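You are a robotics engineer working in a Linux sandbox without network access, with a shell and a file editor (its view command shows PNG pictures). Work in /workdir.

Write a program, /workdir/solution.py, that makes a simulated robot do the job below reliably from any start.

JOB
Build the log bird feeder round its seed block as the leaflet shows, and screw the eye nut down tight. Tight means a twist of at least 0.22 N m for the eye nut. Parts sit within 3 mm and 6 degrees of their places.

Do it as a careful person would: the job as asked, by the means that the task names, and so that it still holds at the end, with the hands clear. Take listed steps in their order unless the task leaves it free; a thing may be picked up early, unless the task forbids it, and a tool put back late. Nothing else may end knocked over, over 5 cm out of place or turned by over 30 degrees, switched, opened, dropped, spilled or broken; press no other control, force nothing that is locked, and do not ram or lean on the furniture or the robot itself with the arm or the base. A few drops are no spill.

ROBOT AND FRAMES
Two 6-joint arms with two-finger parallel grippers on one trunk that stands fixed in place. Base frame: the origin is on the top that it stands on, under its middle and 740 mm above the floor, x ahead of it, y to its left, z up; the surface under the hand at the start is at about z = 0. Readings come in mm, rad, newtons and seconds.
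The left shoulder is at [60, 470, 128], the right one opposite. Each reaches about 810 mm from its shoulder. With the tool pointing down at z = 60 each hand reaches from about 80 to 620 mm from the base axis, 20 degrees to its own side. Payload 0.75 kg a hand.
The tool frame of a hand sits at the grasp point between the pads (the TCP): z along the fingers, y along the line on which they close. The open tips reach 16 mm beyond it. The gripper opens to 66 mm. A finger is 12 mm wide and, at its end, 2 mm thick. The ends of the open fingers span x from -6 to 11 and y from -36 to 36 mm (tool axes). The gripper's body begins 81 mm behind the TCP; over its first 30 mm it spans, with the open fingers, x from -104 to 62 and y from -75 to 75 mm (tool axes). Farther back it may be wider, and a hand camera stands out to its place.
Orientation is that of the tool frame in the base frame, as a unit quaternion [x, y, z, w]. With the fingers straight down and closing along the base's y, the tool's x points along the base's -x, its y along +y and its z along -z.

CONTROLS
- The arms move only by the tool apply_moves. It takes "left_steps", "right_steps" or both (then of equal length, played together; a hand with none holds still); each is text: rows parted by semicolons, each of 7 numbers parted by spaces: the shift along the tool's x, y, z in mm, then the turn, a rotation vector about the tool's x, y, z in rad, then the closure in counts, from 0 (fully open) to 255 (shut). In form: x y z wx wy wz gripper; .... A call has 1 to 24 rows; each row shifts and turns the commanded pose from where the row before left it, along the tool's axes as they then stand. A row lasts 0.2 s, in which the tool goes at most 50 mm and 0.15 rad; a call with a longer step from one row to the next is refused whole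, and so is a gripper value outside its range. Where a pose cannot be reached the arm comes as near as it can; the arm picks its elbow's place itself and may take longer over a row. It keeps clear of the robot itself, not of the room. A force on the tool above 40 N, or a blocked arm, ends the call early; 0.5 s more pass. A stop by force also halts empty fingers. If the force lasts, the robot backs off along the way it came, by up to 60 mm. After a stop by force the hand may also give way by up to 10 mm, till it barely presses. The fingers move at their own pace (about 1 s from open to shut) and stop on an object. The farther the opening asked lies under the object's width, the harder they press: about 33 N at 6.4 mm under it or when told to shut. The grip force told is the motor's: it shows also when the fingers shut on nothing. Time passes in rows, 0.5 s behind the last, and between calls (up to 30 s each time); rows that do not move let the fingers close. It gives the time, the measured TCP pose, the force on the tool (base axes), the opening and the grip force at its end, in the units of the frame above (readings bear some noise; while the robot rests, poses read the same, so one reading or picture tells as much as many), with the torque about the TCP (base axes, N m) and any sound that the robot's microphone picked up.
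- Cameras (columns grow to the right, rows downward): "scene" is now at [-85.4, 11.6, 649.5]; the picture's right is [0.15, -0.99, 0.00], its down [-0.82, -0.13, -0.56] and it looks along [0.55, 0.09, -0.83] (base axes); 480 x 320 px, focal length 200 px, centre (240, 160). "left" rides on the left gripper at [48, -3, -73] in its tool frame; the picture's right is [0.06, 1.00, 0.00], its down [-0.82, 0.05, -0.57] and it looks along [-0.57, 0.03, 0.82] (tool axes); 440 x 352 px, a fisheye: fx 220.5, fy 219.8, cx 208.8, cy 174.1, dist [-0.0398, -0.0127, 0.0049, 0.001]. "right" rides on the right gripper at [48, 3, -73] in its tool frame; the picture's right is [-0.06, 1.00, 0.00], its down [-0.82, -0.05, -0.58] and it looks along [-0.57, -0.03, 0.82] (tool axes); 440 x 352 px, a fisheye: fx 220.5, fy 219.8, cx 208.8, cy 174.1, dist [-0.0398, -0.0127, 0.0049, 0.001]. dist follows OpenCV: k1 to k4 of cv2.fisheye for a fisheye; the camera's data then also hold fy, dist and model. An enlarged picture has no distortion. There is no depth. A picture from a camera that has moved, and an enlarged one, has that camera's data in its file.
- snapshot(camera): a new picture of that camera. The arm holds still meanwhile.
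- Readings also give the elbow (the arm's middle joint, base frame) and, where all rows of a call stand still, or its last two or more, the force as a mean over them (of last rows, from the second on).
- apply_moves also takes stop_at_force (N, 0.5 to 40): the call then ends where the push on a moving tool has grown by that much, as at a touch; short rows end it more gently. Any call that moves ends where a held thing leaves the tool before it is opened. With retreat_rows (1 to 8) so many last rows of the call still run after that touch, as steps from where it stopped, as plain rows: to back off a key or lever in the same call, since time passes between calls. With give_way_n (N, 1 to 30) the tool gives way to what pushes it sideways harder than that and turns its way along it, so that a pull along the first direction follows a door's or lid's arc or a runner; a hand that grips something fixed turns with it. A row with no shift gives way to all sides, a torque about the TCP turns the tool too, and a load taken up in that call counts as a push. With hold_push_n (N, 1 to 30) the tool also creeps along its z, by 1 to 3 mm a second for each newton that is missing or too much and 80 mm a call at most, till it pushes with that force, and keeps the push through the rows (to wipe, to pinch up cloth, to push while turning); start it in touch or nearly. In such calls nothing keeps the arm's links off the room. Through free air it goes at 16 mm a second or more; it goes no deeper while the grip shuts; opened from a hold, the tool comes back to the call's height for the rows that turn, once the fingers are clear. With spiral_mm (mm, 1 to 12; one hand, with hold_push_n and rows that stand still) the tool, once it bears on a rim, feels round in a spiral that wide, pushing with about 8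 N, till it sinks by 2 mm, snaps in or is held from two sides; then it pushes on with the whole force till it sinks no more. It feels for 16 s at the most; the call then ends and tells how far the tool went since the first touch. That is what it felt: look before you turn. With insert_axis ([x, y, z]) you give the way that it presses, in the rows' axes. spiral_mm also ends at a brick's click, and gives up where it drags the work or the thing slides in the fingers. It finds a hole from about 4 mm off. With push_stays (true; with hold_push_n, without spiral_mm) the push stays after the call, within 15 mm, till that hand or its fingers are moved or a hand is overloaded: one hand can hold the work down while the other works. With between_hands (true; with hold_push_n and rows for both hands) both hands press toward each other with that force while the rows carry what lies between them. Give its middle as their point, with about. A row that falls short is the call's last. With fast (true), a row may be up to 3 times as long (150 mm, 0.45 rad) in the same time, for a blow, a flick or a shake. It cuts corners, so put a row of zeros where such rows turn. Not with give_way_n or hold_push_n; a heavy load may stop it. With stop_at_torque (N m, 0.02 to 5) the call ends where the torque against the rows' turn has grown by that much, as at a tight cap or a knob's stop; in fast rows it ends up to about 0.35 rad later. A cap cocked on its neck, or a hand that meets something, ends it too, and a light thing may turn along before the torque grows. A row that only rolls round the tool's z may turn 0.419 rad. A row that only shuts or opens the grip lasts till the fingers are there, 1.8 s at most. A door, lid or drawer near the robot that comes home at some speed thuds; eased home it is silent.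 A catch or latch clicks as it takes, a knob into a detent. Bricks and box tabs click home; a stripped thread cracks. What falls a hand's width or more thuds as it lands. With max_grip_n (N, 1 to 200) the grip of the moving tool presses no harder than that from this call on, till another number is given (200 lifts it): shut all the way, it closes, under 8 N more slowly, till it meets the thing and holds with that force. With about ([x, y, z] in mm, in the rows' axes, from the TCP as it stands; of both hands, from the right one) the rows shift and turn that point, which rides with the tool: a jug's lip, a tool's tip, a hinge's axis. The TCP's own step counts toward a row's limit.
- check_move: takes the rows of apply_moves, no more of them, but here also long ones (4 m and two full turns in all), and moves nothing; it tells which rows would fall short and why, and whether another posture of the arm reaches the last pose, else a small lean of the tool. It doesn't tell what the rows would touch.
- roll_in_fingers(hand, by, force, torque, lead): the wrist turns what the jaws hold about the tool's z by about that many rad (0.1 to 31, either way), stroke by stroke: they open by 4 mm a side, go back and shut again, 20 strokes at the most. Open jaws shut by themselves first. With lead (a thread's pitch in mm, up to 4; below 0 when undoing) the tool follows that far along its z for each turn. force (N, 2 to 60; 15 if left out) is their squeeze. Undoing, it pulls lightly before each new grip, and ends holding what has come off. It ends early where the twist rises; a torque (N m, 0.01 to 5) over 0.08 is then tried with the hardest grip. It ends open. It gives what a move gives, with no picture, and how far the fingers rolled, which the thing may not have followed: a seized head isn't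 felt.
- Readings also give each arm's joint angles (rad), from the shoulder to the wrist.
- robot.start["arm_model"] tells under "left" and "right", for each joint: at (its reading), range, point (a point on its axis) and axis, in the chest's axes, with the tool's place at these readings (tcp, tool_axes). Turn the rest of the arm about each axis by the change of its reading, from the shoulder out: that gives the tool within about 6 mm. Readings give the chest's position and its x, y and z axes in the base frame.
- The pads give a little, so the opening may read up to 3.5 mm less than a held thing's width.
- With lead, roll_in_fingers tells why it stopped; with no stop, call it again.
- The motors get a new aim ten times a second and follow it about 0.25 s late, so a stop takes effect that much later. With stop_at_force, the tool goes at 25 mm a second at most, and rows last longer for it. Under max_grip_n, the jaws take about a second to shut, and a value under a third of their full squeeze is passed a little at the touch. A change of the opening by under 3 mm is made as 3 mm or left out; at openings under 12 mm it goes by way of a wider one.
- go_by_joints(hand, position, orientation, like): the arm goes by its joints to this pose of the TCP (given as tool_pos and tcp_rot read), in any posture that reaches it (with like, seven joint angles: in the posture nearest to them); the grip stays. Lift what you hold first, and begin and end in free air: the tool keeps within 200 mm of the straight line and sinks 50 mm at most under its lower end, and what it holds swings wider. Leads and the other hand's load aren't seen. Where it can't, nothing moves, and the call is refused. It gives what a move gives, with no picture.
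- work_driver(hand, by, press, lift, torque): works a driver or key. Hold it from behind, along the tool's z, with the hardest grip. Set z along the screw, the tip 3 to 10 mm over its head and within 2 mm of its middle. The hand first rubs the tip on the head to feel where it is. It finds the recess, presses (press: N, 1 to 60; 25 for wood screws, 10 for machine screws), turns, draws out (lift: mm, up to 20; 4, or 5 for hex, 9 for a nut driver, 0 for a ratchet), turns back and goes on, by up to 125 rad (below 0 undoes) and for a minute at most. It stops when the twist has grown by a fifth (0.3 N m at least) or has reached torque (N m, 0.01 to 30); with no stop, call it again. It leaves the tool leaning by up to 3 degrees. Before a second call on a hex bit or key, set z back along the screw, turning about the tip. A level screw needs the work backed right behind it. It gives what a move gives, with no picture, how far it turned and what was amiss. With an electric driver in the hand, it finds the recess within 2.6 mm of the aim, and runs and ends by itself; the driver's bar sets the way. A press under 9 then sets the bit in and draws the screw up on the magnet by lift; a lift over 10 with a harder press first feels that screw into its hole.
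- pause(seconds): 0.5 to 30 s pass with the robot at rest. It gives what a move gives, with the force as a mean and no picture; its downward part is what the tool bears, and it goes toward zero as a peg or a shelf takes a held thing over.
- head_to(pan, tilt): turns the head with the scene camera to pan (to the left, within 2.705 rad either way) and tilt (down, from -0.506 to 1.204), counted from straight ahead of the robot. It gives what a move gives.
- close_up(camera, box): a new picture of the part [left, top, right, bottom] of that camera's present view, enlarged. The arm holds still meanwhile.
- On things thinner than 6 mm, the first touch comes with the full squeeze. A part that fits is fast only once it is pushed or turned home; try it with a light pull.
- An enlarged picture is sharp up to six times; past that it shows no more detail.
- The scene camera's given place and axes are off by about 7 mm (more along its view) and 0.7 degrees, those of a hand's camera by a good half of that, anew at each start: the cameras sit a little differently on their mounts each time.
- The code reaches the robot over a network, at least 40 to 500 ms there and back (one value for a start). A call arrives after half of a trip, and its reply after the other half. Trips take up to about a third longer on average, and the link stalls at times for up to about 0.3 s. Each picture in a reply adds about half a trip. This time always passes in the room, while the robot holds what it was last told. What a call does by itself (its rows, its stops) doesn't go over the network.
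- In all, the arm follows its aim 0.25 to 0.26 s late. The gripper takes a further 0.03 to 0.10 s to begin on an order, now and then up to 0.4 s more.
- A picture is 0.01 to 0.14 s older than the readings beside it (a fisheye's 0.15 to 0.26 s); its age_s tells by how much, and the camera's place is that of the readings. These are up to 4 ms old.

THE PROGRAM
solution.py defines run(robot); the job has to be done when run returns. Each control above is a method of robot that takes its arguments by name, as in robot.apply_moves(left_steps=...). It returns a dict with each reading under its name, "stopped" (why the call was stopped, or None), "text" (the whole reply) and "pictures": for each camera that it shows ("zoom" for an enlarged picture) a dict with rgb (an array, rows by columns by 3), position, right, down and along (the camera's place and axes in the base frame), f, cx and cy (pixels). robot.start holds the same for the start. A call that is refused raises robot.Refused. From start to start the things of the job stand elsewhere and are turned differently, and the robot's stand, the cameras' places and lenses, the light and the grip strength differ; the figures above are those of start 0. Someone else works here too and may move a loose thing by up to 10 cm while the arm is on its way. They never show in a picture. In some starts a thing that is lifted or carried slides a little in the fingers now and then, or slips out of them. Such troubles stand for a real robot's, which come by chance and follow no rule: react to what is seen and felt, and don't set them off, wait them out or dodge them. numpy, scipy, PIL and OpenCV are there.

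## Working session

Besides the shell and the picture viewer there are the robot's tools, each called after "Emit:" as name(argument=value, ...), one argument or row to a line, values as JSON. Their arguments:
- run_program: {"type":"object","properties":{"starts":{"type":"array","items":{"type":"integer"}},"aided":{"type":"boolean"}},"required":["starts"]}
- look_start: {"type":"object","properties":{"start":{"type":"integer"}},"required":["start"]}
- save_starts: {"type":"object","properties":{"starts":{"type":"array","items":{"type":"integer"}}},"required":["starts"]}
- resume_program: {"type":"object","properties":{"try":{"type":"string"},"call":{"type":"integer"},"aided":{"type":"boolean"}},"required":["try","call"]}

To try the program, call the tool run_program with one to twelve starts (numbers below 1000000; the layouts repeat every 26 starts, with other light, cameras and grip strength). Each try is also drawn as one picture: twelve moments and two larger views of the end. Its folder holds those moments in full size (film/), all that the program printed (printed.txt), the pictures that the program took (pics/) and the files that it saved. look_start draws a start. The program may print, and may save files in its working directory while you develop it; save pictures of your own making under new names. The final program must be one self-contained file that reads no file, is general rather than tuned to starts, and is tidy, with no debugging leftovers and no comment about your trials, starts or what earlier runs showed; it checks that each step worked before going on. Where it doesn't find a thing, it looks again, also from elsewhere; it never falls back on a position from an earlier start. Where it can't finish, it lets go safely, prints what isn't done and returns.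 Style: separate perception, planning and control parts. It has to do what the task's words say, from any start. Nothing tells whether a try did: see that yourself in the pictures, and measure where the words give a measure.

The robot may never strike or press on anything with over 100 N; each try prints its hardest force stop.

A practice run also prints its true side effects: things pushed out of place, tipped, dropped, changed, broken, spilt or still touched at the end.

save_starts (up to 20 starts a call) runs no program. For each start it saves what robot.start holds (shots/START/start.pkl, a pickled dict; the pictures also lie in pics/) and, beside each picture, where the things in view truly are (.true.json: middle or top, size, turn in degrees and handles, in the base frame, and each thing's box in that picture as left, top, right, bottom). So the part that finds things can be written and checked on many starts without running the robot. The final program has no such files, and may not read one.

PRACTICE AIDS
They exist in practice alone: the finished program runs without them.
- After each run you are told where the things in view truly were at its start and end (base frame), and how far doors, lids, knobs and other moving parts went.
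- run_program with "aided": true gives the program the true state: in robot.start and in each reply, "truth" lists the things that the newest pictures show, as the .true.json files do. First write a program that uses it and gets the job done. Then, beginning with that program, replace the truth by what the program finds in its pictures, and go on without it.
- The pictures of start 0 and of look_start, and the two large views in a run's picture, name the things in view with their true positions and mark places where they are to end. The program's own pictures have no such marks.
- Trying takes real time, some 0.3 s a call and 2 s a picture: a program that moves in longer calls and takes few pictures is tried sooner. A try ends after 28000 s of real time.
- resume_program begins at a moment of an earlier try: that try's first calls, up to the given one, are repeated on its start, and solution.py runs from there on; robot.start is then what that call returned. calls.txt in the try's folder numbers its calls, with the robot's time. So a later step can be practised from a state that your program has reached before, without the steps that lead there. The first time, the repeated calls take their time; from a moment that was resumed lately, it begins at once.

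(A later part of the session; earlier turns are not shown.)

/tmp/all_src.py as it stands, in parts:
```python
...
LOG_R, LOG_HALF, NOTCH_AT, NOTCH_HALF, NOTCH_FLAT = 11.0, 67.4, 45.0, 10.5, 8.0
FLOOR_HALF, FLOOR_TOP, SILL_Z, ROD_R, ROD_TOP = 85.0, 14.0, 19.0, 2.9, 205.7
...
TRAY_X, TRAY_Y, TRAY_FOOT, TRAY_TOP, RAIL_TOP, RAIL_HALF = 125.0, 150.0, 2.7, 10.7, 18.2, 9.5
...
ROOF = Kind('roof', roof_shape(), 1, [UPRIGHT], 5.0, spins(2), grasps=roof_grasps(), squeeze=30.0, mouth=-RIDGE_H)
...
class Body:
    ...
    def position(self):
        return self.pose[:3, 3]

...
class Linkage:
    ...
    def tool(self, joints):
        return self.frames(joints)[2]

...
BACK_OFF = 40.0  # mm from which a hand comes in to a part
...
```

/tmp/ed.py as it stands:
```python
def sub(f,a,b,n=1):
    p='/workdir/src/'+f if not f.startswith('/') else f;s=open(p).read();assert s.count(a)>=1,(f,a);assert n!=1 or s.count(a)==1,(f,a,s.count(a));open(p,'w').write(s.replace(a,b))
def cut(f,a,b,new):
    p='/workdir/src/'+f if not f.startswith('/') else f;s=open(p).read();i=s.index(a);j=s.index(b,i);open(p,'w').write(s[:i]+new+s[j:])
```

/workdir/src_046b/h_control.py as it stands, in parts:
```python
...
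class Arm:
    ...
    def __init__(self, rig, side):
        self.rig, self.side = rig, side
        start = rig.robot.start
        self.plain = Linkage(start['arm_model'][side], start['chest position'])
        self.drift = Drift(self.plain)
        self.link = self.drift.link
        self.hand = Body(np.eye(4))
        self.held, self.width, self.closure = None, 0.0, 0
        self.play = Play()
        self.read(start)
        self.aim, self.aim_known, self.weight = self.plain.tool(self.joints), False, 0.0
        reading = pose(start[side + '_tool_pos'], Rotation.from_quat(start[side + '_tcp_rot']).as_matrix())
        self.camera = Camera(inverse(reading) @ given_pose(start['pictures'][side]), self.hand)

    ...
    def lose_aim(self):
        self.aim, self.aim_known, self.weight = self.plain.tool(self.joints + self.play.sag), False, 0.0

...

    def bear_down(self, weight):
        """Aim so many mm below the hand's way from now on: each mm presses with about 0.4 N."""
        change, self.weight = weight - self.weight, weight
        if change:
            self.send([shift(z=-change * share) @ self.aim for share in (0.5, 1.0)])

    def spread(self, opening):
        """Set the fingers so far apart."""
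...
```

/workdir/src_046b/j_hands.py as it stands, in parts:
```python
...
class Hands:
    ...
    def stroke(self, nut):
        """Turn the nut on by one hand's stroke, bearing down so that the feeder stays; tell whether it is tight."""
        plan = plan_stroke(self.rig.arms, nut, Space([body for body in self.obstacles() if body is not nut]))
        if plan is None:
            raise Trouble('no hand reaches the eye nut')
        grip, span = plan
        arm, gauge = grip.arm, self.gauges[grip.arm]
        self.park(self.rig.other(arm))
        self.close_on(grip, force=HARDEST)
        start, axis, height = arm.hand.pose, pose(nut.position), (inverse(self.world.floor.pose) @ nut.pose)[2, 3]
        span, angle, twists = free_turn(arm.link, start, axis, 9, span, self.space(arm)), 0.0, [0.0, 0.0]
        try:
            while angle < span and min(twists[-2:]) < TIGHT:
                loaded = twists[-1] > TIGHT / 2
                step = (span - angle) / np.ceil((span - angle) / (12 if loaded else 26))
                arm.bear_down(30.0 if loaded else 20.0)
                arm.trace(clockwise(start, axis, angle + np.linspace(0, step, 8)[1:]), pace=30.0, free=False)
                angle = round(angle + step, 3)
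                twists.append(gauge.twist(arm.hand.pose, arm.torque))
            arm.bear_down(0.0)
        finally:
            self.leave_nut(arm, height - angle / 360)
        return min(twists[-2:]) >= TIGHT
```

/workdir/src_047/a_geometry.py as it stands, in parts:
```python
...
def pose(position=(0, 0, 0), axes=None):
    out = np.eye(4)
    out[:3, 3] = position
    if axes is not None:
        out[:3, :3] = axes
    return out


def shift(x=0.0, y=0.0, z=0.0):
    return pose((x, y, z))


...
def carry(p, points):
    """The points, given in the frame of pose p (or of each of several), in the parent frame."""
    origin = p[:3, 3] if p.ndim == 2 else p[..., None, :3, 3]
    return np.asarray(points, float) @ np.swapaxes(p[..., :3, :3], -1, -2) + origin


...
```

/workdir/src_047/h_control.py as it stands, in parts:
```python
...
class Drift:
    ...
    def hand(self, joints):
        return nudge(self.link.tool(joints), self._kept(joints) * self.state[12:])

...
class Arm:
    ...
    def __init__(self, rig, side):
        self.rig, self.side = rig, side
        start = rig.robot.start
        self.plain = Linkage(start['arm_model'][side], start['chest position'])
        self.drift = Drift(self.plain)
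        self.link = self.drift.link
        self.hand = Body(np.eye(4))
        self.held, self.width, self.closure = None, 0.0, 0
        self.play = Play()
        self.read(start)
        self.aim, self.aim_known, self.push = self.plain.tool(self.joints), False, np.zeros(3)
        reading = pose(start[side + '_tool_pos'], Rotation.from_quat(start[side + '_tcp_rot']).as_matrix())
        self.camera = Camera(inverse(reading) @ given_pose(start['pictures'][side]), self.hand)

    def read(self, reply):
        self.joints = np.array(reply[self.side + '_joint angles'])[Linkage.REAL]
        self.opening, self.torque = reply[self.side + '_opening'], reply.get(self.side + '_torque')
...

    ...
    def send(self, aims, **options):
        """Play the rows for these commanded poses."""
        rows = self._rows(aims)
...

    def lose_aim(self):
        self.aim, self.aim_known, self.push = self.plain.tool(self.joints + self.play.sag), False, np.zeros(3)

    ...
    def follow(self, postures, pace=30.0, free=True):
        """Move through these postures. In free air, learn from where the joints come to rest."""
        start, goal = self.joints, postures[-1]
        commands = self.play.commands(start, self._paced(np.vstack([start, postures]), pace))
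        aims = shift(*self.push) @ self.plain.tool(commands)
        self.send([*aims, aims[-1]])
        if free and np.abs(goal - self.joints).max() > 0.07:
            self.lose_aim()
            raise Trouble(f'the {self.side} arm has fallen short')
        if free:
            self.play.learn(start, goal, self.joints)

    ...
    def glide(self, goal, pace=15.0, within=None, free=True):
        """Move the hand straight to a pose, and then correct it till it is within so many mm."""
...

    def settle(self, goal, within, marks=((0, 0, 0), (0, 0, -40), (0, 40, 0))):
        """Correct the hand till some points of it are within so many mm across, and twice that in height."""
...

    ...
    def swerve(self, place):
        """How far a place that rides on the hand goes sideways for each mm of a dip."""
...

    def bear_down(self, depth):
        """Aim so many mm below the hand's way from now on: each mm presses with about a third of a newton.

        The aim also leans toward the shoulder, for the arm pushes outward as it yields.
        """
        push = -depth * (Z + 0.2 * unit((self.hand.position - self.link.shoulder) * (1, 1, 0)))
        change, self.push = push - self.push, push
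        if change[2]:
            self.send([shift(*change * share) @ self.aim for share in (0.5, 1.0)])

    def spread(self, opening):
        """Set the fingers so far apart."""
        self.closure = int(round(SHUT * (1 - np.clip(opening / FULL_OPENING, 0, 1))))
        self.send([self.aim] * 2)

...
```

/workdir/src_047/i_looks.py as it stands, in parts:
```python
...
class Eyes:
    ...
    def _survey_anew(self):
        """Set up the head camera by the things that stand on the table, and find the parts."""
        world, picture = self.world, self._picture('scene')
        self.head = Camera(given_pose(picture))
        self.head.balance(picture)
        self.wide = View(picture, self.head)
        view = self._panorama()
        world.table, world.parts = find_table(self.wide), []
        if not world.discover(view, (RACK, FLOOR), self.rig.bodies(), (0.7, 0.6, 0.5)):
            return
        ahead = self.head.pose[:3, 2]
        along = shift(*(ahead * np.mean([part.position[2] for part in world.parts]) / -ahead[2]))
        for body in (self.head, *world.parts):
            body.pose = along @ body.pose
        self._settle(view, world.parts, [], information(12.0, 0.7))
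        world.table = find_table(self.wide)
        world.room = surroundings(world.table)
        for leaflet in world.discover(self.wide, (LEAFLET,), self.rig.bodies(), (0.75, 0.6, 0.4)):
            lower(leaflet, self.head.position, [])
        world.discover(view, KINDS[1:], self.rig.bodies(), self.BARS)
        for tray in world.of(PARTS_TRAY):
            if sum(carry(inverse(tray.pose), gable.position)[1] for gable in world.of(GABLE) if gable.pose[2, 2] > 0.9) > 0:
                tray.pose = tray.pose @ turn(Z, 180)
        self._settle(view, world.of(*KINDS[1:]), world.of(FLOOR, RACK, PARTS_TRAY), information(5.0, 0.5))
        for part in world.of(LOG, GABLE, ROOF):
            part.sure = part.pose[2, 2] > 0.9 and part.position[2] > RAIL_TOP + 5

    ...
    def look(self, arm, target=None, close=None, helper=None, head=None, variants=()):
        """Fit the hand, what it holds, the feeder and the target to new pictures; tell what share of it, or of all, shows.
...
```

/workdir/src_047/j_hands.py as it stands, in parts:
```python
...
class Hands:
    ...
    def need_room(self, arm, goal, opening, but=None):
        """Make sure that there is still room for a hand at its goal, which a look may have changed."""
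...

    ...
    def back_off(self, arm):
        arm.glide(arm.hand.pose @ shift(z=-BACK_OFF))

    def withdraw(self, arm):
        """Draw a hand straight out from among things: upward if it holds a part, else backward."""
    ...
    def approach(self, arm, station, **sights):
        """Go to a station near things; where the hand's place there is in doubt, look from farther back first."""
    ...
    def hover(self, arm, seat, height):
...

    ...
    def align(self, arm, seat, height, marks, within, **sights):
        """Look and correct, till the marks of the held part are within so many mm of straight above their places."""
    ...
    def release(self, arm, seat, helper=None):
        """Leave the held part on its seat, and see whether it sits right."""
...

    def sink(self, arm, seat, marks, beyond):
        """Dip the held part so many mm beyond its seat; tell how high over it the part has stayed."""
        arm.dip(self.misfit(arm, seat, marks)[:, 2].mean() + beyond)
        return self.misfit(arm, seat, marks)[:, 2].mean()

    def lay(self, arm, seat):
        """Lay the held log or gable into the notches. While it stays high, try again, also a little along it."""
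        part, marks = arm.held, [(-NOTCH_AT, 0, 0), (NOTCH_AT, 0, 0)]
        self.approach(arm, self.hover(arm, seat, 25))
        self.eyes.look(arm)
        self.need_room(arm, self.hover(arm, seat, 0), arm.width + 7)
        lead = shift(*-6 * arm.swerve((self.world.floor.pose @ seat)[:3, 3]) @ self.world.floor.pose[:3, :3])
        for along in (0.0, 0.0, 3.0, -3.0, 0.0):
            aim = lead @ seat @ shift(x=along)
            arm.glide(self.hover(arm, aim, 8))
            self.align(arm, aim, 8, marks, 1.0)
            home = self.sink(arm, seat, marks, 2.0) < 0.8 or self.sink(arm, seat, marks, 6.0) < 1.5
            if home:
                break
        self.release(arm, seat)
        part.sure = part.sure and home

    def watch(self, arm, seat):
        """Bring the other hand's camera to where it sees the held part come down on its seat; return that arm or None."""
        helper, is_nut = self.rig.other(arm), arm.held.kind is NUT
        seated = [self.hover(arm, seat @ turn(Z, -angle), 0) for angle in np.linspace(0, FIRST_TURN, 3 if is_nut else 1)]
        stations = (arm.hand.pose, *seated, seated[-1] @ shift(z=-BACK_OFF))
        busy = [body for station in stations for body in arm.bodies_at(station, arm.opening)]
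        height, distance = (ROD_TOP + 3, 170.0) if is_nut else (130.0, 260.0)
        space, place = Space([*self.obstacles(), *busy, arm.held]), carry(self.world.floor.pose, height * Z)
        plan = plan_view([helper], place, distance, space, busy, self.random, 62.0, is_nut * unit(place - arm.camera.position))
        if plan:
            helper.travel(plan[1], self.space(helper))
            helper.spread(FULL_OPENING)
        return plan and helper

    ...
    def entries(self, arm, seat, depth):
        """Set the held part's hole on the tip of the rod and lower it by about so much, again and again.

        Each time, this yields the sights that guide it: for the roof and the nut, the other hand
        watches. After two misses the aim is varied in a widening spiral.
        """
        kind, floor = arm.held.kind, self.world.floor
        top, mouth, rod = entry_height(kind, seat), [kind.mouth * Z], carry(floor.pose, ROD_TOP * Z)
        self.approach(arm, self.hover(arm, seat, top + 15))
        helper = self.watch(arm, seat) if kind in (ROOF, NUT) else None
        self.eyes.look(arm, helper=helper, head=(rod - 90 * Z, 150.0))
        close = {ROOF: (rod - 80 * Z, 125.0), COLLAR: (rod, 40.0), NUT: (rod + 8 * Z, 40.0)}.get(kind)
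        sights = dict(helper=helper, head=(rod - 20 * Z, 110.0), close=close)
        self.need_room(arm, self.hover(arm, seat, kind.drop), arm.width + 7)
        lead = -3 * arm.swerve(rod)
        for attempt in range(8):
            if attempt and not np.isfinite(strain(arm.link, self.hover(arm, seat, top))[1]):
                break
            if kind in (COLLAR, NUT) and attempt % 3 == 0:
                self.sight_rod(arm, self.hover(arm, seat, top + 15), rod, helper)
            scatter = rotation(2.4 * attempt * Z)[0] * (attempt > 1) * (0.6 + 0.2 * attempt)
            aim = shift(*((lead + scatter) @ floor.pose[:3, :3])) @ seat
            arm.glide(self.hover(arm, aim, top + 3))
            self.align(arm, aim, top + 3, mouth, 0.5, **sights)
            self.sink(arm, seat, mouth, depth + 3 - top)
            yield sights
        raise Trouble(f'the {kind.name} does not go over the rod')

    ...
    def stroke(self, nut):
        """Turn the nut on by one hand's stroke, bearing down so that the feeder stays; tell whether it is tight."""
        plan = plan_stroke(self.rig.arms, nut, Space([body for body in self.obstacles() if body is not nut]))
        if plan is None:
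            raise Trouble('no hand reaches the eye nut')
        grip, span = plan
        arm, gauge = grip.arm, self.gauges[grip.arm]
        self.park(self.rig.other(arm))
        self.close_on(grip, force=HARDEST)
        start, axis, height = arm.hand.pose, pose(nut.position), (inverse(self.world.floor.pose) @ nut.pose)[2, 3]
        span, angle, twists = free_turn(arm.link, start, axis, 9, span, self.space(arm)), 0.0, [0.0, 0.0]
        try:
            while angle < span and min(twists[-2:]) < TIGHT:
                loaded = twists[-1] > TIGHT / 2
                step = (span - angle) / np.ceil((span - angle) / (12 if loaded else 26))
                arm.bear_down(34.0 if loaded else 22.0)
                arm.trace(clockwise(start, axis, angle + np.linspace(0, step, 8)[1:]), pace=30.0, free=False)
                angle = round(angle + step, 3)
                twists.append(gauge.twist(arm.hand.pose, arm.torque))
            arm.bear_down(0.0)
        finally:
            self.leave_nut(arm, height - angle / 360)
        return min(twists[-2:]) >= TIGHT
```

```bash
cd /workdir && cat > /tmp/e3.py <<'EOF'
exec(open('/tmp/ed.py').read())
sub('h_control.py',"self.aim, self.aim_known, self.push = self.plain.tool(self.joints), False, np.zeros(3)","self.aim, self.aim_known, self.weight = self.plain.tool(self.joints), False, 0.0")
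sub('h_control.py',"self.aim, self.aim_known, self.push = self.plain.tool(self.joints + self.play.sag), False, np.zeros(3)","self.aim, self.aim_known, self.weight = self.plain.tool(self.joints + self.play.sag), False, 0.0")
sub('h_control.py',"aims = shift(*self.push) @ self.plain.tool(commands)","aims = shift(z=-self.weight) @ self.plain.tool(commands)")
cut('h_control.py',"    def bear_down(self, depth):","    def spread(self, opening):",'''    def bear_down(self, weight):
        """Aim so many mm below the hand's way from now on: each mm presses with about 0.4 N."""
        change, self.weight = weight - self.weight, weight
        if change:
            self.send([shift(z=-change * share) @ self.aim for share in (0.5, 1.0)])

''')
sub('j_hands.py',"arm.bear_down(34.0 if loaded else 22.0)","arm.bear_down(30.0 if loaded else 20.0)")
sub('j_hands.py',"""        arm.glide(arm.hand.pose @ shift(z=-BACK_OFF))
""","""        arm.glide(arm.hand.pose @ shift(z=-BACK_OFF))
        self.withdraw(arm)
""")
cut('j_hands.py',"    def lay(self, arm, seat):","    def watch(self, arm, seat):",'''    def lay(self, arm, seat):
        """Lay the held log or gable into the notches, anew while it stays high, and leave the wall upright."""
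        part, marks = arm.held, [(-NOTCH_AT, 0, 0), (NOTCH_AT, 0, 0)]
        self.approach(arm, self.hover(arm, seat, 25))
        self.eyes.look(arm)
        self.need_room(arm, self.hover(arm, seat, 0), arm.width + 7)
        aim = self.lead(arm, seat, 6.0) @ seat
        for _ in range(3):
            arm.glide(self.hover(arm, aim, 8))
            self.align(arm, aim, 8, marks, 1.0)
            home = self.sink(arm, seat, marks, 2.0) < 1.0 or self.sink(arm, seat, marks, 5.0) < 1.8
            if home:
                break
        arm.settle(self.hover(arm, seat, 0), 1.9, carry(part.local, marks))
        self.release(arm, seat)
        part.sure = part.sure and home

''')
sub('j_hands.py','''    def sink(self, arm, seat, marks, beyond):''','''    def lead(self, arm, place, depth):
        """The shift, in the floor's frame, that a dip by so many mm takes back at this place."""
        floor = self.world.floor.pose
        return shift(*(-depth * arm.swerve((floor @ place)[:3, 3]) @ floor[:3, :3]))

    def sink(self, arm, seat, marks, beyond):''')
sub('j_hands.py',"""        lead = -3 * arm.swerve(rod)
""","""        lead = self.lead(arm, shift(z=ROD_TOP), 3.0)
""")
sub('j_hands.py',"aim = shift(*((lead + scatter) @ floor.pose[:3, :3])) @ seat","aim = shift(*scatter) @ lead @ seat")
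sub('i_looks.py',"part.sure = part.pose[2, 2] > 0.9 and part.position[2] > RAIL_TOP + 5","part.sure = part.pose[2, 2] > 0.9 and (part.kind is ROOF or abs(part.position[2] - RAIL_TOP - NOTCH_FLAT) < 1.2)")
EOF
python3 /tmp/e3.py; cat src/a_geometry.py
```

```text
"""Build the log bird feeder round its seed block and screw the eye nut tight.

The file has five parts: geometry and part shapes, perception (fitting the shapes to
pictures), planning (grasps, reach, free paths), control (moving the arms) and the job.
Lengths are in mm; a pose is a 4 x 4 matrix.
"""
import collections
import contextlib
import copy
import itertools

import cv2
import numpy as np
from scipy.ndimage import map_coordinates
from scipy.spatial import ConvexHull, cKDTree
from scipy.spatial.transform import Rotation

# ======================================================================================
# Geometry
# ======================================================================================

X, Y, Z = np.eye(3)
DEG = np.pi / 180


def unit(v):
    v = np.asarray(v, float)
    return v / np.maximum(np.linalg.norm(v, axis=-1, keepdims=True), 1e-12)


def rotation(vector):
    return cv2.Rodrigues(np.asarray(vector, float))[0]


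def rotvec(matrix):
    return Rotation.from_matrix(matrix[:3, :3]).as_rotvec()


def pose(position=(0, 0, 0), axes=None):
    out = np.eye(4)
    out[:3, 3] = position
    if axes is not None:
        out[:3, :3] = axes
    return out


def shift(x=0.0, y=0.0, z=0.0):
    return pose((x, y, z))


def turn(axis, degrees):
    return pose(axes=rotation(np.asarray(axis, float) * degrees * DEG))


def inverse(p):
    return np.linalg.inv(p)


def carry(p, points):
    """The points, given in the frame of pose p (or of each of several), in the parent frame."""
    origin = p[:3, 3] if p.ndim == 2 else p[..., None, :3, 3]
    return np.asarray(points, float) @ np.swapaxes(p[..., :3, :3], -1, -2) + origin


def nudge(p, twist):
    """Pose p shifted by twist[:3] and turned by twist[3:] about its own origin."""
    return pose(p[:3, 3] + twist[:3], rotation(twist[3:]) @ p[:3, :3])


def offset(p, origin):
    """The twist that nudges pose origin onto pose p."""
    return np.concatenate([p[:3, 3] - origin[:3, 3], rotvec(p[:3, :3] @ origin[:3, :3].T)])


def apart(p, q):
    """Distance in mm and angle in degrees between two poses."""
    twist = offset(p, q)
    return np.linalg.norm(twist[:3]), np.linalg.norm(twist[3:]) / DEG


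def line(start, end, step=5.0):
    """Poses evenly spread from start to end, about so many mm (or half as many degrees) apart."""
    distance, angle = apart(end, start)
    count = int(max(distance, 2 * angle) / step) + 2
    return np.array([nudge(start, share * offset(end, start)) for share in np.linspace(0, 1, count)])


def axes_from(z, x):
    """Right-handed axes with the given z, and their x as near as can be to the given one."""
    z = unit(z)
    x = unit(np.asarray(x, float) - z * np.dot(x, z))
    return np.column_stack([x, np.cross(z, x), z])


def tilt_of(direction):
    """The angle in degrees between a direction and straight up."""
    return np.arccos(np.clip(unit(direction)[2], -1, 1)) / DEG


def heading(direction):
    return np.arctan2(direction[1], direction[0]) / DEG


def wrapped(degrees, period=360.0):
    return (degrees + period / 2) % period - period / 2


class Solid:
    """A convex piece of one material: the hull of some corner points."""

    def __init__(self, corners, material):
        hull = ConvexHull(corners)
        self.material = material
        self.corners = hull.points[hull.vertices]
        self.triangles = hull.points[hull.simplices]
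        self.triangle_normals = hull.equations[:, :3]
        _, first = np.unique(np.round(hull.equations, 4) + 0.0, axis=0, return_index=True)
        self.planes = hull.equations[first]
        self.low, self.high = hull.min_bound, hull.max_bound
        self.edges = []
        for a, others in enumerate(hull.neighbors):
            for k, b in enumerate(others):
                normals = hull.equations[[a, b], :3]
                if a < b and normals[0] @ normals[1] < 0.9999:
                    self.edges.append((*hull.points[np.delete(hull.simplices[a], k)], *normals))

    def depth(self, points):
        """How far the points lie inside (negative outside)."""
        return -(points @ self.planes[:, :3].T + self.planes[:, 3]).max(axis=1)

    def entry(self, eye, rays):
        """For each ray from the eye, the multiple of it at which it enters (inf: it misses)."""
        gap = -(self.planes[:, :3] @ eye + self.planes[:, 3])
        rate = rays @ self.planes[:, :3].T
        rate[np.abs(rate) < 1e-9] = 1e-9
        reach = gap / rate
        enter = np.where(rate < 0, reach, 0).max(axis=1)
        leave = np.where(rate > 0, reach, np.inf).min(axis=1)
        return np.where(enter < leave, enter, np.inf)


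class Shape:
    """A union of solids, sampled for its visible edges and for its skin."""

    def __init__(self, solids, marks=(), step=3.0, creases=True):
        self.solids = solids
        self.corners = np.vstack([s.corners for s in solids])
        self.low, self.high = self.corners.min(axis=0), self.corners.max(axis=0)
        self._sample_edges(marks, step)
        self._sample_skin(step)
        self.sharp &= creases

    def _covered(self, points, own):
        inside = np.zeros(len(points), bool)
        for solid in self.solids:
            if solid is not own:
                inside |= solid.depth(points) > 0
        return inside

    def _sample_edges(self, marks, step):
        """Each sample: point, tangent, the two face normals, its length and its material."""
        blocks = []
        for solid in [*self.solids, None]:
            rows = []
            for a, b, n1, n2 in (solid.edges if solid else marks):
                length = np.linalg.norm(b - a)
                count = max(1, int(round(length / step)))
                for t in (np.arange(count) + 0.5) / count:
                    rows.append([*(a + t * (b - a)), *unit(b - a), *n1, *n2, length / count,
                                 solid.material if solid else ANY])
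            if rows:
                rows = np.array(rows)
                point, n1, n2 = rows[:, 0:3], rows[:, 6:9], rows[:, 9:12]
                if solid:
                    rows = rows[~self._covered(point + 0.3 * n1 - 0.1 * n2, solid)
                                & ~self._covered(point + 0.3 * n2 - 0.1 * n1, solid)]
                blocks.append(rows)
        rows = np.vstack(blocks)
        self.points, self.tangents = rows[:, 0:3], rows[:, 3:6]
        self.normals = rows[:, 6:9], rows[:, 9:12]
        self.lengths, self.materials = rows[:, 12], rows[:, 13].astype(int)
        self.sharp = (np.sum(rows[:, 6:9] * rows[:, 9:12], axis=1) < 0.8) | (self.materials == ANY)

    def _sample_skin(self, step):
        random = np.random.default_rng(0)
        blocks = []
        for solid in self.solids:
            a, b, c = solid.triangles.transpose(1, 0, 2)
            area = np.linalg.norm(np.cross(b - a, c - a), axis=1) / 2
            pick = random.choice(len(area), int(4 * area.sum() / step ** 2) + 8, p=area / area.sum())
            points = np.einsum('nk,nkj->nj', random.dirichlet([1, 1, 1], len(pick)), solid.triangles[pick])
            normals = solid.triangle_normals[pick]
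            rows = np.column_stack([points, normals, np.full(len(pick), solid.material)])
            blocks.append(rows[~self._covered(points + 0.3 * normals, solid)])
        rows = np.vstack(blocks)
        rows = rows[np.sort(np.unique(np.floor(rows[:, :3] / step), axis=0, return_index=True)[1])]
        rows = random.permutation(rows)
        self.skin, self.skin_normals, self.skin_materials = rows[:, :3], rows[:, 3:6], rows[:, 6].astype(int)

    def distance(self, points):
        """A lower bound of how far the points lie outside."""
        return np.min([-solid.depth(points) for solid in self.solids], axis=0)

    def dots(self, spacing):
        """Points about so far apart that cover the surface, its edges included."""
        points = np.vstack([self.corners, self.points[self.sharp], self.skin])
        tree, open_ = cKDTree(points), np.ones(len(points), bool)
        chosen = []
        for k in range(len(points)):
            if open_[k]:
                chosen.append(k)
                open_[tree.query_ball_point(points[k], 0.8 * spacing)] = False
        return points[chosen]

    def outline(self, eye):
        """Indices of the edge samples that face the eye, and which of them are silhouette."""
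        toward = eye - self.points
        front = [np.sum(toward * n, axis=1) > 0 for n in self.normals]
        rim = front[0] != front[1]
        index = np.flatnonzero(rim | (self.sharp & front[0]))
        return index, rim[index]

    def entry(self, eye, rays):
        """The multiple of each ray at which it first meets the shape, and the material there."""
        nearest = np.full(len(rays), np.inf)
        material = np.full(len(rays), ANY)
        safe = np.where(np.abs(rays) < 1e-9, 1e-9, rays)

        def through_box(box, among):
            a, b = (box.low - eye) / safe[among], (box.high - eye) / safe[among]
            leave = np.maximum(a, b).min(axis=1)
            return among[(np.minimum(a, b).max(axis=1) <= leave) & (leave > 0)]

        near = through_box(self, np.arange(len(rays)))
        for solid in self.solids if len(near) else ():
            index = through_box(solid, near)
            if len(index):
                reach = solid.entry(eye, rays[index])
                closer = reach < nearest[index]
                nearest[index[closer]], material[index[closer]] = reach[closer], solid.material
        return nearest, material


class Backdrop(Shape):
    """A shape that hides nothing: it counts as lying behind all else."""

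    def entry(self, eye, rays):
        reach, material = super().entry(eye, rays)
        return 2 * reach, material


def block(low, high):
    return np.array(list(itertools.product(*zip(low, high))), float)


def circle(radius, count=32):
    angle = (np.arange(count) + 0.5) * 2 * np.pi / count
    return radius * np.column_stack([np.cos(angle), np.sin(angle)])


def extrude(section, axis, start, end):
    """Corners of a prism: a 2-D section in the other two axes, drawn along one axis."""
    return np.vstack([np.insert(np.asarray(section, float), axis, at, axis=1) for at in (start, end)])


def rim_marks(radius, height, facing):
    """The rim of a round hole in a level face, as edges."""
    ring = np.insert(circle(radius, 20), 2, height, axis=1)
    return [(a, b, facing * Z, facing * Z) for a, b in zip(ring, np.roll(ring, 1, axis=0))]
```

```bash
cd /workdir && ls src && wc -l src/*.py && cat build.py && ls -d src_* runs/* 2>/dev/null | tail -20
```

```text
a_geometry.py
b_shapes.py
b_tkinds.py
c_vision.py
d_search.py
f_kinematics.py
g_planning.py
h_control.py
i_looks.py
j_hands.py
k_job.py
   271 src/a_geometry.py
   159 src/b_shapes.py
   132 src/b_tkinds.py
   439 src/c_vision.py
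   321 src/d_search.py
    76 src/f_kinematics.py
   485 src/g_planning.py
   328 src/h_control.py
   281 src/i_looks.py
   354 src/j_hands.py
   216 src/k_job.py
  3062 total
"""build.py [test files | checkpoint.bin]: concatenate src (and test files that override run) into solution.py"""
import glob,sys,base64
src=''.join(open(f).read() for f in sorted(glob.glob('/workdir/src/*.py')))
for f in sys.argv[1:]: src+='\n\n'+(open(f).read() if f.endswith('.py') else 'CHECKPOINT=%r\n'%base64.b64encode(open(f,'rb').read()))
open('/workdir/solution.py','w').write(src.rstrip()+'\n')
compile(src,'solution.py','exec')
runs/046_start143
runs/046_start149
runs/046_start150
runs/047_start157
runs/047_start158
runs/047_start161
runs/047_start163
runs/047_start164
runs/047_start167
runs/047_start173
runs/047_start179
src_041
src_042
src_044
src_045
src_046
src_046b
src_047
src_ctx5
src_ctx7
```

```bash
cd /workdir && cat src/c_vision.py
```

```text
# ======================================================================================
# Perception: pictures, and fitting shapes to them
# ======================================================================================

# Each material's colour as log(red / green), log(blue / green), log(green): mean and spread.
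COLOURS = {
    WOOD: ((0.26, -0.42, 5.10), (0.10, 0.13, 0.35)), BOARD: ((0.30, -0.32, 4.75), (0.08, 0.08, 0.35)),
    RED: ((0.75, -0.17, 4.20), (0.16, 0.09, 0.50)), COPPER: ((0.54, -0.40, 4.35), (0.12, 0.12, 0.45)),
    SEED: ((0.17, -0.45, 4.85), (0.08, 0.16, 0.45)), ROOFING: ((-0.32, -0.25, 4.70), (0.07, 0.06, 0.45)),
    STEEL: ((0.00, -0.03, 4.85), (0.08, 0.08, 0.50)), TRAY: ((-0.10, 0.04, 4.95), (0.06, 0.06, 0.50)),
    MAT: ((-0.19, -0.14, 4.85), (0.05, 0.05, 0.40)), PAPER: ((0.02, -0.03, 5.30), (0.06, 0.06, 0.25)),
    BLACK: ((0.05, -0.06, 3.80), (0.08, 0.08, 0.45))}
LOOK_ALIKES = {(WOOD, BOARD): 0.6, (WOOD, SEED): 0.7, (BOARD, COPPER): 0.3, (RED, COPPER): 0.3, (ROOFING, MAT): 0.3,
               (STEEL, PAPER): 0.8, (STEEL, TRAY): 0.3, (STEEL, BLACK): 0.5, (BOARD, SEED): 0.3}


def colour_tables():
    """For each of 64 ** 3 colours: the chance of each material, and how well each would explain it.

    The last colour stands for glare, which any light material may show.
    """
    red, green, blue = np.log(np.mgrid[:64, :64, :64].reshape(3, -1) * 4 + 8.0).astype(np.float32)
    feature = np.column_stack([red - green, blue - green, green])
    chance = np.full((len(feature), ANY + 1), 0.3, np.float32)
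    for material, (mean, spread) in COLOURS.items():
        chance[:, material] = (1 + np.sum(((feature - mean) / spread) ** 2, axis=1) / 6) ** -4.5 / np.prod(spread)
    chance /= chance.sum(axis=1, keepdims=True)
    alike = np.eye(ANY + 1, dtype=np.float32)
    for (a, b), value in LOOK_ALIKES.items():
        alike[a, b] = alike[b, a] = value
    alike[MAT, ROOFING] = 0.85
    alike[[STEEL, BLACK, WOOD], COPPER] = 0.3, 0.3, 0.5
    alike[ANY], alike[:, ANY] = 0.3, 0.7
    alike[[TRAY, MAT, BLACK, BOARD, WOOD, ANY], STEEL] = 0.6, 0.4, 0.7, 0.4, 0.3, 0.5
    likeness = chance @ alike
    likeness[-1, [WOOD, SEED, TRAY]] = 0.7, 0.5, 0.3
    return chance, likeness


CHANCE, LIKENESS = colour_tables()


def information(shift_sigma, turn_sigma, frame=np.eye(4)):
    """The weight of a belief about a pose that is good to so many mm and degrees along a frame's axes."""
    sigma = np.concatenate([np.broadcast_to(shift_sigma, 3), np.broadcast_to(turn_sigma, 3) * DEG])
    axes = np.kron(np.eye(2), frame[:3, :3])
    return axes / sigma ** 2 @ axes.T


class Body:
    """A rigid thing whose pose is kept relative to a parent body, or to the robot's base."""

    def __init__(self, local, shape=None, parent=None):
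        self.local, self.shape, self.parent = local, shape, parent
        self.stamp = None

    @property
    def pose(self):
        return self.local if self.parent is None else self.parent.pose @ self.local

    @pose.setter
    def pose(self, value):
        self.local = value if self.parent is None else inverse(self.parent.pose) @ value

    @property
    def position(self):
        return self.pose[:3, 3]

    def attach(self, parent):
        where = self.pose
        self.parent = parent
        self.pose = where

    def rides_on(self, other):
        return self is other or (self.parent is not None and self.parent.rides_on(other))


class Part(Body):
    """A thing on the table. It is sure while it has been seen well enough to act on."""

    def __init__(self, kind, where):
        super().__init__(where, kind.shape)
        self.kind, self.sure, self.mix_ups = kind, kind in FIXTURES, kind.mix_ups

    @property
    def middle(self):
        return carry(self.pose, self.kind.centre)


def given_pose(picture):
    axes = axes_from(picture['along'], picture['right'])
    return pose(picture['position'], axes)


class Camera(Body):
    """A camera, with the gains that take out its colour cast."""

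    def __init__(self, local, parent=None):
        super().__init__(local, parent=parent)
        self.gains = np.ones(3)

    def balance(self, picture):
        """Set the gains so that the green mat in this picture gets its usual colour."""
        view = View(picture, self)
        pixels = view.project(np.mgrid[250:700:15, -650:650:15, 0:1].reshape(3, -1).T)
        colours = view.sample(view.smooth, pixels[view.shows(pixels)][None])[0] + 6
        greenish = colours[colours[:, 1] > colours[:, ::2].max(axis=1)]
        if len(greenish) > 50:
            red, blue, green = COLOURS[MAT][0]
            self.gains = np.exp([red + green, green, blue + green]) / np.median(greenish, axis=0)


class View(Body):
    """A picture with its lens. As a body it has x to the right, y down and z ahead."""

    def __init__(self, picture, camera):
        super().__init__(np.eye(4), parent=camera)
        self.rgb = picture['rgb'].astype(np.float32)
        self.size = np.array(self.rgb.shape[1::-1])
        self.focal = np.array([picture['f'], picture.get('fy', picture['f'])])
        self.centre = np.array([picture['cx'], picture['cy']]) - 0.5
        self.distortion = picture.get('dist')
        self.smooth = cv2.GaussianBlur(self.rgb, (0, 0), 0.7)
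        balanced = np.clip((self.smooth + 6) * camera.gains - 6, 0, 255).astype(np.int32)
        self.colour = (balanced // 4) @ (4096, 64, 1)
        glare = (balanced[..., 1] > 222) & (balanced[..., 0] > balanced[..., 2] + 10)
        self.colour[glare | (self.smooth[..., :2].min(axis=2) > 250)] = -1

    def _radius(self, angle):
        return angle * np.polyval([*self.distortion[::-1], 1], angle ** 2)

    def project(self, points):
        """Pixels of points given in the base frame."""
        local = carry(inverse(self.pose), points)
        if self.distortion is None:
            return self.centre + self.focal * local[..., :2] / np.maximum(local[..., 2:], 1e-3)
        off = np.maximum(np.linalg.norm(local[..., :2], axis=-1, keepdims=True), 1e-9)
        angle = np.minimum(np.arctan2(off, local[..., 2:]), 1.5)
        return self.centre + self.focal * local[..., :2] / off * self._radius(angle)

    def rays(self, pixels):
        """Unit directions, in the base frame, in which these pixels look."""
        flat = (np.asarray(pixels, float) - self.centre) / self.focal
        depth = np.ones_like(flat[..., :1])
        if self.distortion is not None:
            radius = np.maximum(np.linalg.norm(flat, axis=-1, keepdims=True), 1e-9)
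            table = np.linspace(0, 1.5, 300)
            angle = np.interp(radius, self._radius(table), table)
            flat, depth = flat / radius * np.sin(angle), np.cos(angle)
        return unit(np.concatenate([flat, depth], axis=-1) @ self.pose[:3, :3].T)

    def on_level(self, pixels, height):
        """Where the rays of these pixels meet a level plane."""
        rays = self.rays(pixels)
        return self.position + rays * (height - self.position[2]) / np.minimum(rays[..., 2:], -1e-3)

    def shows(self, pixels, border=3):
        inside = np.all((pixels >= border) & (pixels <= self.size - 1 - border), axis=-1)
        if self.distortion is not None:
            inside &= np.linalg.norm((pixels - self.centre) / self.focal, axis=-1) < 0.97
        return inside

    def sample(self, image, pixels):
        """Values of an image of this view's size at a 2-D array of pixels."""
        return cv2.remap(image, pixels.astype(np.float32), None, cv2.INTER_LINEAR, borderMode=cv2.BORDER_REPLICATE)

    def likeness(self, pixels, materials):
        """How much the pixels look like these materials, from 0 to 1."""
        at = np.clip(pixels + 0.5, 0, self.size - 1).astype(int)
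        return LIKENESS[self.colour[at[..., 1], at[..., 0]], materials]


def first_hit(bodies, eye, rays):
    """The multiple of each ray at which it first meets one of the bodies, and the material."""
    nearest, material = np.full(len(rays), np.inf), np.full(len(rays), ANY)
    for body in bodies:
        into = inverse(body.pose)
        reach, stuff = body.shape.entry(carry(into, eye), rays @ into[:3, :3].T)
        closer = reach < nearest
        nearest[closer], material[closer] = reach[closer], stuff[closer]
    return nearest, material


class Trace:
    """The edges of some bodies that a view should show, and what it shows across them."""

    STEP = 0.5
    SIDE = 2.0

    def __init__(self, view, bodies, blockers, thin=1):
        self.view, self.bodies = view, bodies
        eye = view.position
        owner, local, points, tangents, lengths, rims, materials, outward = ([] for _ in range(8))
        for k, body in enumerate(bodies):
            where, shape = body.pose, body.shape
            index, rim = shape.outline(carry(inverse(where), eye))
            owner.append(np.full(len(index), k))
            local.append(shape.points[index])
            points.append(carry(where, shape.points[index]))
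            tangents.append(shape.tangents[index] @ where[:3, :3].T)
            outward.append((shape.normals[0][index] + shape.normals[1][index]) @ where[:3, :3].T)
            lengths.append(shape.lengths[index])
            materials.append(shape.materials[index])
            rims.append(rim)
        owner, local, points, tangents, lengths, rims, materials, outward = (
            np.concatenate(a) for a in (owner, local, points, tangents, lengths, rims, materials, outward))
        pixels = view.project(points)
        along = (view.project(points + 0.1 * tangents) - pixels) * 10
        across = unit(along[:, ::-1] * (1, -1))
        across *= np.where(np.sum(across * (view.project(points + 0.1 * outward) - pixels), axis=1) < 0, -1, 1)[:, None]
        span = np.linalg.norm(along, axis=1) * lengths
        keep = np.flatnonzero(view.shows(pixels) & (span > 0.2))[::thin]
        keep = keep[self._unhidden(blockers, points[keep] + 0.15 * outward[keep] - eye, owner[keep])]
        self.owner, self.local, self.rim, self.materials = owner[keep], local[keep], rims[keep], materials[keep]
        self.pixels, self.across, self.span = pixels[keep], across[keep], np.minimum(span[keep], 8.0) * thin
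        sides = view.rays(self.pixels + self.SIDE * np.array([-1, 1])[:, None, None] * self.across).reshape(-1, 3)
        self.inside, self.outside = first_hit(blockers, eye, sides)[1].reshape(2, -1)
        self.inside = np.where(self.rim, self.materials, self.inside)

    def _unhidden(self, blockers, rays, owner):
        """Which of these rays reach their ends. A body that has sunk a little into another still shows."""
        clear = np.ones(len(rays), bool)
        for body in blockers:
            depth = (1 - first_hit([body], self.view.position, rays)[0]) * np.linalg.norm(rays, axis=1)
            clear &= depth < np.array([0.8 if body is each else 2.5 for each in self.bodies])[owner]
        return clear

    def colour_fit(self, pixels, side):
        """How well the colours on both sides suit edges at these pixels (... x samples x 2)."""
        inner = self.view.likeness(pixels - side * self.across, self.inside)
        beyond = pixels + side * self.across
        outer = self.view.likeness(beyond, self.outside)
        other = 1 - self.view.likeness(beyond, self.inside)
        return inner * np.where(self.inside == self.outside, outer, np.maximum(outer, 0.8 * other) * (0.6 + 0.4 * other))

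    def score(self, moves, side=2.0):
        """How well the colours suit the outline after each of these motions of the bodies."""
        use = (self.inside != self.outside) * self.span
        moved = np.einsum('mij,nj->mni', moves[:, :3, :3], self.points()) + moves[:, None, :3, 3]
        pixels = self.view.project(moved)
        return np.where(self.view.shows(pixels), self.colour_fit(pixels, side), 0.3) @ use / max(use.sum(), 1)

    def scan(self, reach):
        """Read the picture across each sample, so many pixels to both sides."""
        self.offsets = np.arange(-reach - 1, reach + 1.01, self.STEP)
        line = self.pixels + self.offsets[:, None, None] * self.across
        self.suits = 0.1 + 0.9 * np.minimum(self.colour_fit(line, self.SIDE).T / 0.4, 1)
        self.strength = self._edge_strength(line.transpose(1, 0, 2))
        return self

    def _edge_strength(self, line):
        """How sharply the colour changes at each offset across each edge sample."""
        along = (self.across[:, ::-1] * (1, -1) * np.maximum(self.span, 2.5)[:, None])[:, None]
        colour = np.mean([self.view.sample(self.view.smooth, line + t * along) for t in (-0.4, -0.13, 0.13, 0.4)], axis=0)
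        change = np.gradient(colour, self.STEP, axis=1)
        grey = change.mean(axis=2, keepdims=True)
        level = np.sqrt(colour.mean(axis=(1, 2)) + 10)[:, None]
        return np.sqrt(grey[..., 0] ** 2 + 2 * np.sum((change - grey) ** 2, axis=2)) / level

    def points(self):
        points = np.empty_like(self.local)
        for k, body in enumerate(self.bodies):
            points[self.owner == k] = carry(body.pose, self.local[self.owner == k])
        return points

    def match(self, points, slack):
        """For each sample, how far off the best nearby edge of the picture is, and its weight."""
        now = np.sum((self.view.project(points) - self.pixels) * self.across, axis=1)
        left, mid, right = self.strength[:, :-2], self.strength[:, 1:-1], self.strength[:, 2:]
        peak = (mid > left) & (mid >= right)
        place = self.offsets[1:-1] + self.STEP * np.where(peak, (right - left) / (2 * (2 * mid - left - right) + 1e-9), 0)
        error = place - now[:, None]
        merit = (peak * self.suits[:, 1:-1] * mid ** 2 / (mid ** 2 + 0.3 ** 2) * np.minimum(mid, 3) ** 0.3
                 * np.exp(-0.5 * (error / slack) ** 2))
        best = np.arange(len(points)), merit.argmax(axis=1)
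        return error[best], np.minimum(merit[best], 1)

    def gradients(self, points):
        """How far each sample moves across its edge, in pixels per mm along the base axes."""
        pixels = self.view.project(points)
        return np.column_stack([np.sum((self.view.project(points + 0.01 * axis) - pixels) * self.across, axis=1)
                                for axis in np.eye(3)]) * 100


class Fit:
    """Moves the free bodies (things, hands, cameras) until the shapes lie on the pictures' edges.

    sights: rows of a view, the bodies to trace in it and those that may hide them;
    free maps each free body to the information of the belief that it is where it now is.
    """

    EDGE_NOISE = 2.0

    def __init__(self, sights, free):
        self.sights, self.free = sights, free
        self.belief = {body: body.local for body in free}
        self.traces, self.covariance = [], None

    def run(self, slacks):
        for slack in slacks:
            traces = [Trace(view, bodies, list(dict.fromkeys([*bodies, *blockers])))
                      for view, bodies, blockers in self.sights if bodies]
            self.traces = [trace.scan(2.5 * slack) for trace in traces if len(trace.local)]
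            for tighter in (1.0, 1.0, 0.8, 0.6):
                self._step(slack * tighter)
        return self

    def _step(self, slack):
        size = 6 * len(self.free)
        normal, gradient = np.zeros((size, size)), np.zeros(size)
        for k, (body, weight) in enumerate(self.free.items()):
            part = slice(6 * k, 6 * k + 6)
            believed = self.belief[body] if body.parent is None else body.parent.pose @ self.belief[body]
            normal[part, part] += weight
            gradient[part] += weight @ offset(believed, body.pose)
        for trace in self.traces:
            points = trace.points()
            error, merit = trace.match(points, slack)
            slope = trace.gradients(points)
            jacobian = np.zeros((len(points), size))
            for k, body in enumerate(self.free):
                sign = np.array([b.rides_on(body) for b in trace.bodies], float)[trace.owner] - trace.view.rides_on(body)
                jacobian[:, 6 * k:6 * k + 6] = sign[:, None] * np.hstack([slope, np.cross(points - body.position, slope)])
            weight = merit * trace.span / 4 / (self.EDGE_NOISE * max(1, slack / 2)) ** 2
            normal += jacobian.T @ (jacobian * weight[:, None])
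            gradient += jacobian.T @ (weight * error)
        self.covariance = np.linalg.inv(normal)
        steps = (self.covariance @ gradient).reshape(-1, 6)
        for body, step in zip(self.free, steps):
            body.pose = nudge(body.pose, step)

    def support(self, *bodies, creases=False):
        """The share of these bodies' outline that lies on edges, and its visible length in pixels."""
        good = total = 0.0
        for trace in self.traces:
            mine = np.array([body in bodies for body in trace.bodies])[trace.owner] & (trace.rim | creases)
            merit = trace.match(trace.points(), 1.2)[1]
            good += np.sum((merit * trace.span)[mine])
            total += np.sum(trace.span[mine])
        return good / max(total, 1), total

    def covariance_of(self, body):
        k = 6 * list(self.free).index(body)
        return self.covariance[k:k + 6, k:k + 6]

    def undo(self, bodies):
        for body in bodies:
            body.local = self.belief[body]


def weighed(support, least=70.0):
    """The share of an outline that lies on edges, made less where under so many pixels of it are in sight."""
    share, length = support
    return share * min(length / least, 1)


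def swing_into_place(views, mover, pivot, bodies, blockers, degrees):
    """Turn the mover, which carries the cameras, about a pivot until the colours suit the bodies best."""
    look = views[0].pose[:3, :3]
    for step, side in ((degrees / 5, 3.0), (degrees / 15, 2.0)):
        turns = np.array(list(itertools.product(range(-5, 6), range(-5, 6), (-3, 0, 3)))) * step * DEG @ look.T
        moves = np.array([shift(*pivot) @ pose(axes=rotation(t)) @ shift(*-pivot) for t in turns])
        traces = [Trace(view, bodies, blockers, thin=3) for view in views]
        score = sum(trace.score(moves, side) * trace.span.sum() for trace in traces)
        mover.pose = inverse(moves[np.argmax(score)]) @ mover.pose


def best_slide(view, bodies, blockers, frame, reach, degrees):
    """Where the colours suit some bodies best, as the first one slides and turns in a frame's x-y plane.

    Returns that pose of the first body, and by how much it suits better than the present one.
    """
    mover, start = bodies[0], bodies[0].pose
    steps = np.linspace(-reach, reach, 2 * min(int(reach / 3), 16) + 1)
    moves = np.array([shift(*frame[:3, :2] @ step) for step in itertools.product(steps, steps)])
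    angles = np.linspace(-degrees, degrees, 2 * int(degrees / 6) + 1)
    turned = [frame @ turn(Z, angle) @ inverse(frame) @ start for angle in angles]
    scores = []
    for where in turned:
        mover.pose = where
        scores.append(Trace(view, bodies, blockers, thin=3).score(moves, 4.0))
    mover.pose = start
    k, m = np.unravel_index(np.argmax(scores), np.shape(scores))
    return moves[m] @ turned[k], scores[k][m] - scores[len(angles) // 2][len(moves) // 2]


def best_fit(sights, part, starts, belief, slacks=(4.0, 2.0, 1.2)):
    """Fit a part from each of these poses, and leave it where most of its edges are found; a tie goes to the first."""
    options = []
    for start in starts:
        part.pose = start
        fit = Fit([(view, [part], blockers) for view, _, blockers in sights], {part: belief}).run(slacks)
        share, length = fit.support(part, creases=True)
        options.append(((share - 0.25 + 0.02 * (not options)) * length, part.pose, fit.support(part)))
    _, part.pose, support = max(options, key=lambda option: option[0])
    return support


def correlation(signal, patterns, weights):
    """How well a signal suits each of some patterns, from -1 to 1. A faint signal suits none."""
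    weights = weights / weights.sum()
    signal, patterns = signal - signal @ weights, patterns - (patterns @ weights)[:, None]
    return patterns @ (signal * weights) / np.sqrt((patterns ** 2 @ weights + 0.02) * (signal ** 2 @ weights + 0.02))


def notch_scores(view, blockers, log, end, rolls):
    """How well a view shows the notch at one end of a log that is rolled on by each of these angles; and how much that counts.

    On the log's round face, unrolled into rows along it, the notch is a patch with dark or bright ends and sharp sides.
    """
    eye = carry(inverse(log.pose), view.position)
    angles = np.arctan2(eye[1], eye[2]) + np.linspace(-0.78, 0.78, 57) * np.arccos(min(LOG_R / np.hypot(*eye[1:]), 1))
    along, around = np.meshgrid(end * (NOTCH_AT + np.linspace(-17, 17, 69)), angles)
    points = carry(log.pose, np.dstack([along, LOG_R * np.sin(around), LOG_R * np.cos(around)]))
    pixels, rays = view.project(points), (points - view.position).reshape(-1, 3)
    clear = first_hit([body for body in blockers if body is not log], view.position, rays)[0].reshape(along.shape) > 0.99
    weights = (view.shows(pixels) & clear).all(axis=1) * np.minimum(np.linalg.norm(pixels[:, -1] - pixels[:, 0], axis=1) / 68, 1) ** 2
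    if np.count_nonzero(weights) < 20:
        return np.zeros(len(rolls)), 0.0
    shade = np.sqrt(view.sample(view.smooth, pixels) + 10)
    steps = np.linalg.norm(shade[:, 4:] - shade[:, :-4], axis=2)
    ends = steps[:, 6:17].max(axis=1) + steps[:, -17:-6].max(axis=1) - 2 * np.median(steps, axis=1)
    patch = shade[:, 17:-17].mean(axis=1) - np.hstack([shade[:, :8], shade[:, -8:]]).mean(axis=1)
    sides = np.linalg.norm(np.gradient(patch, axis=0), axis=1)
    off = np.abs(wrapped(angles / DEG + rolls[:, None], 180)) * DEG / np.arccos(NOTCH_FLAT / LOG_R)
    by_ends = correlation(np.log(np.maximum(ends, 0) + 0.2), np.sqrt(np.maximum(1.08 - off ** 2, 0)), weights)
    by_sides = correlation(np.log(sides + 0.05), np.exp(-0.5 * ((off - 1) / 0.06) ** 2), weights)
    return (2 * by_ends + by_sides) / 3, weights.sum()


def mend_roll(sights, log, margin):
    """Roll a log to where its notches show, if they show clearly, and by a margin better than where they are taken to be."""
    rolls = np.arange(-90, 90, 2.0)
    scores, masses = zip(*(notch_scores(view, blockers, log, end, rolls) for view, _, blockers in sights for end in (-1, 1)))
    scores = np.dot(masses, scores) / (sum(masses) + 3)
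    if scores.max() > max(0.45, scores[len(rolls) // 2] + margin):
        log.pose = log.pose @ turn(X, rolls[np.argmax(scores)])
```

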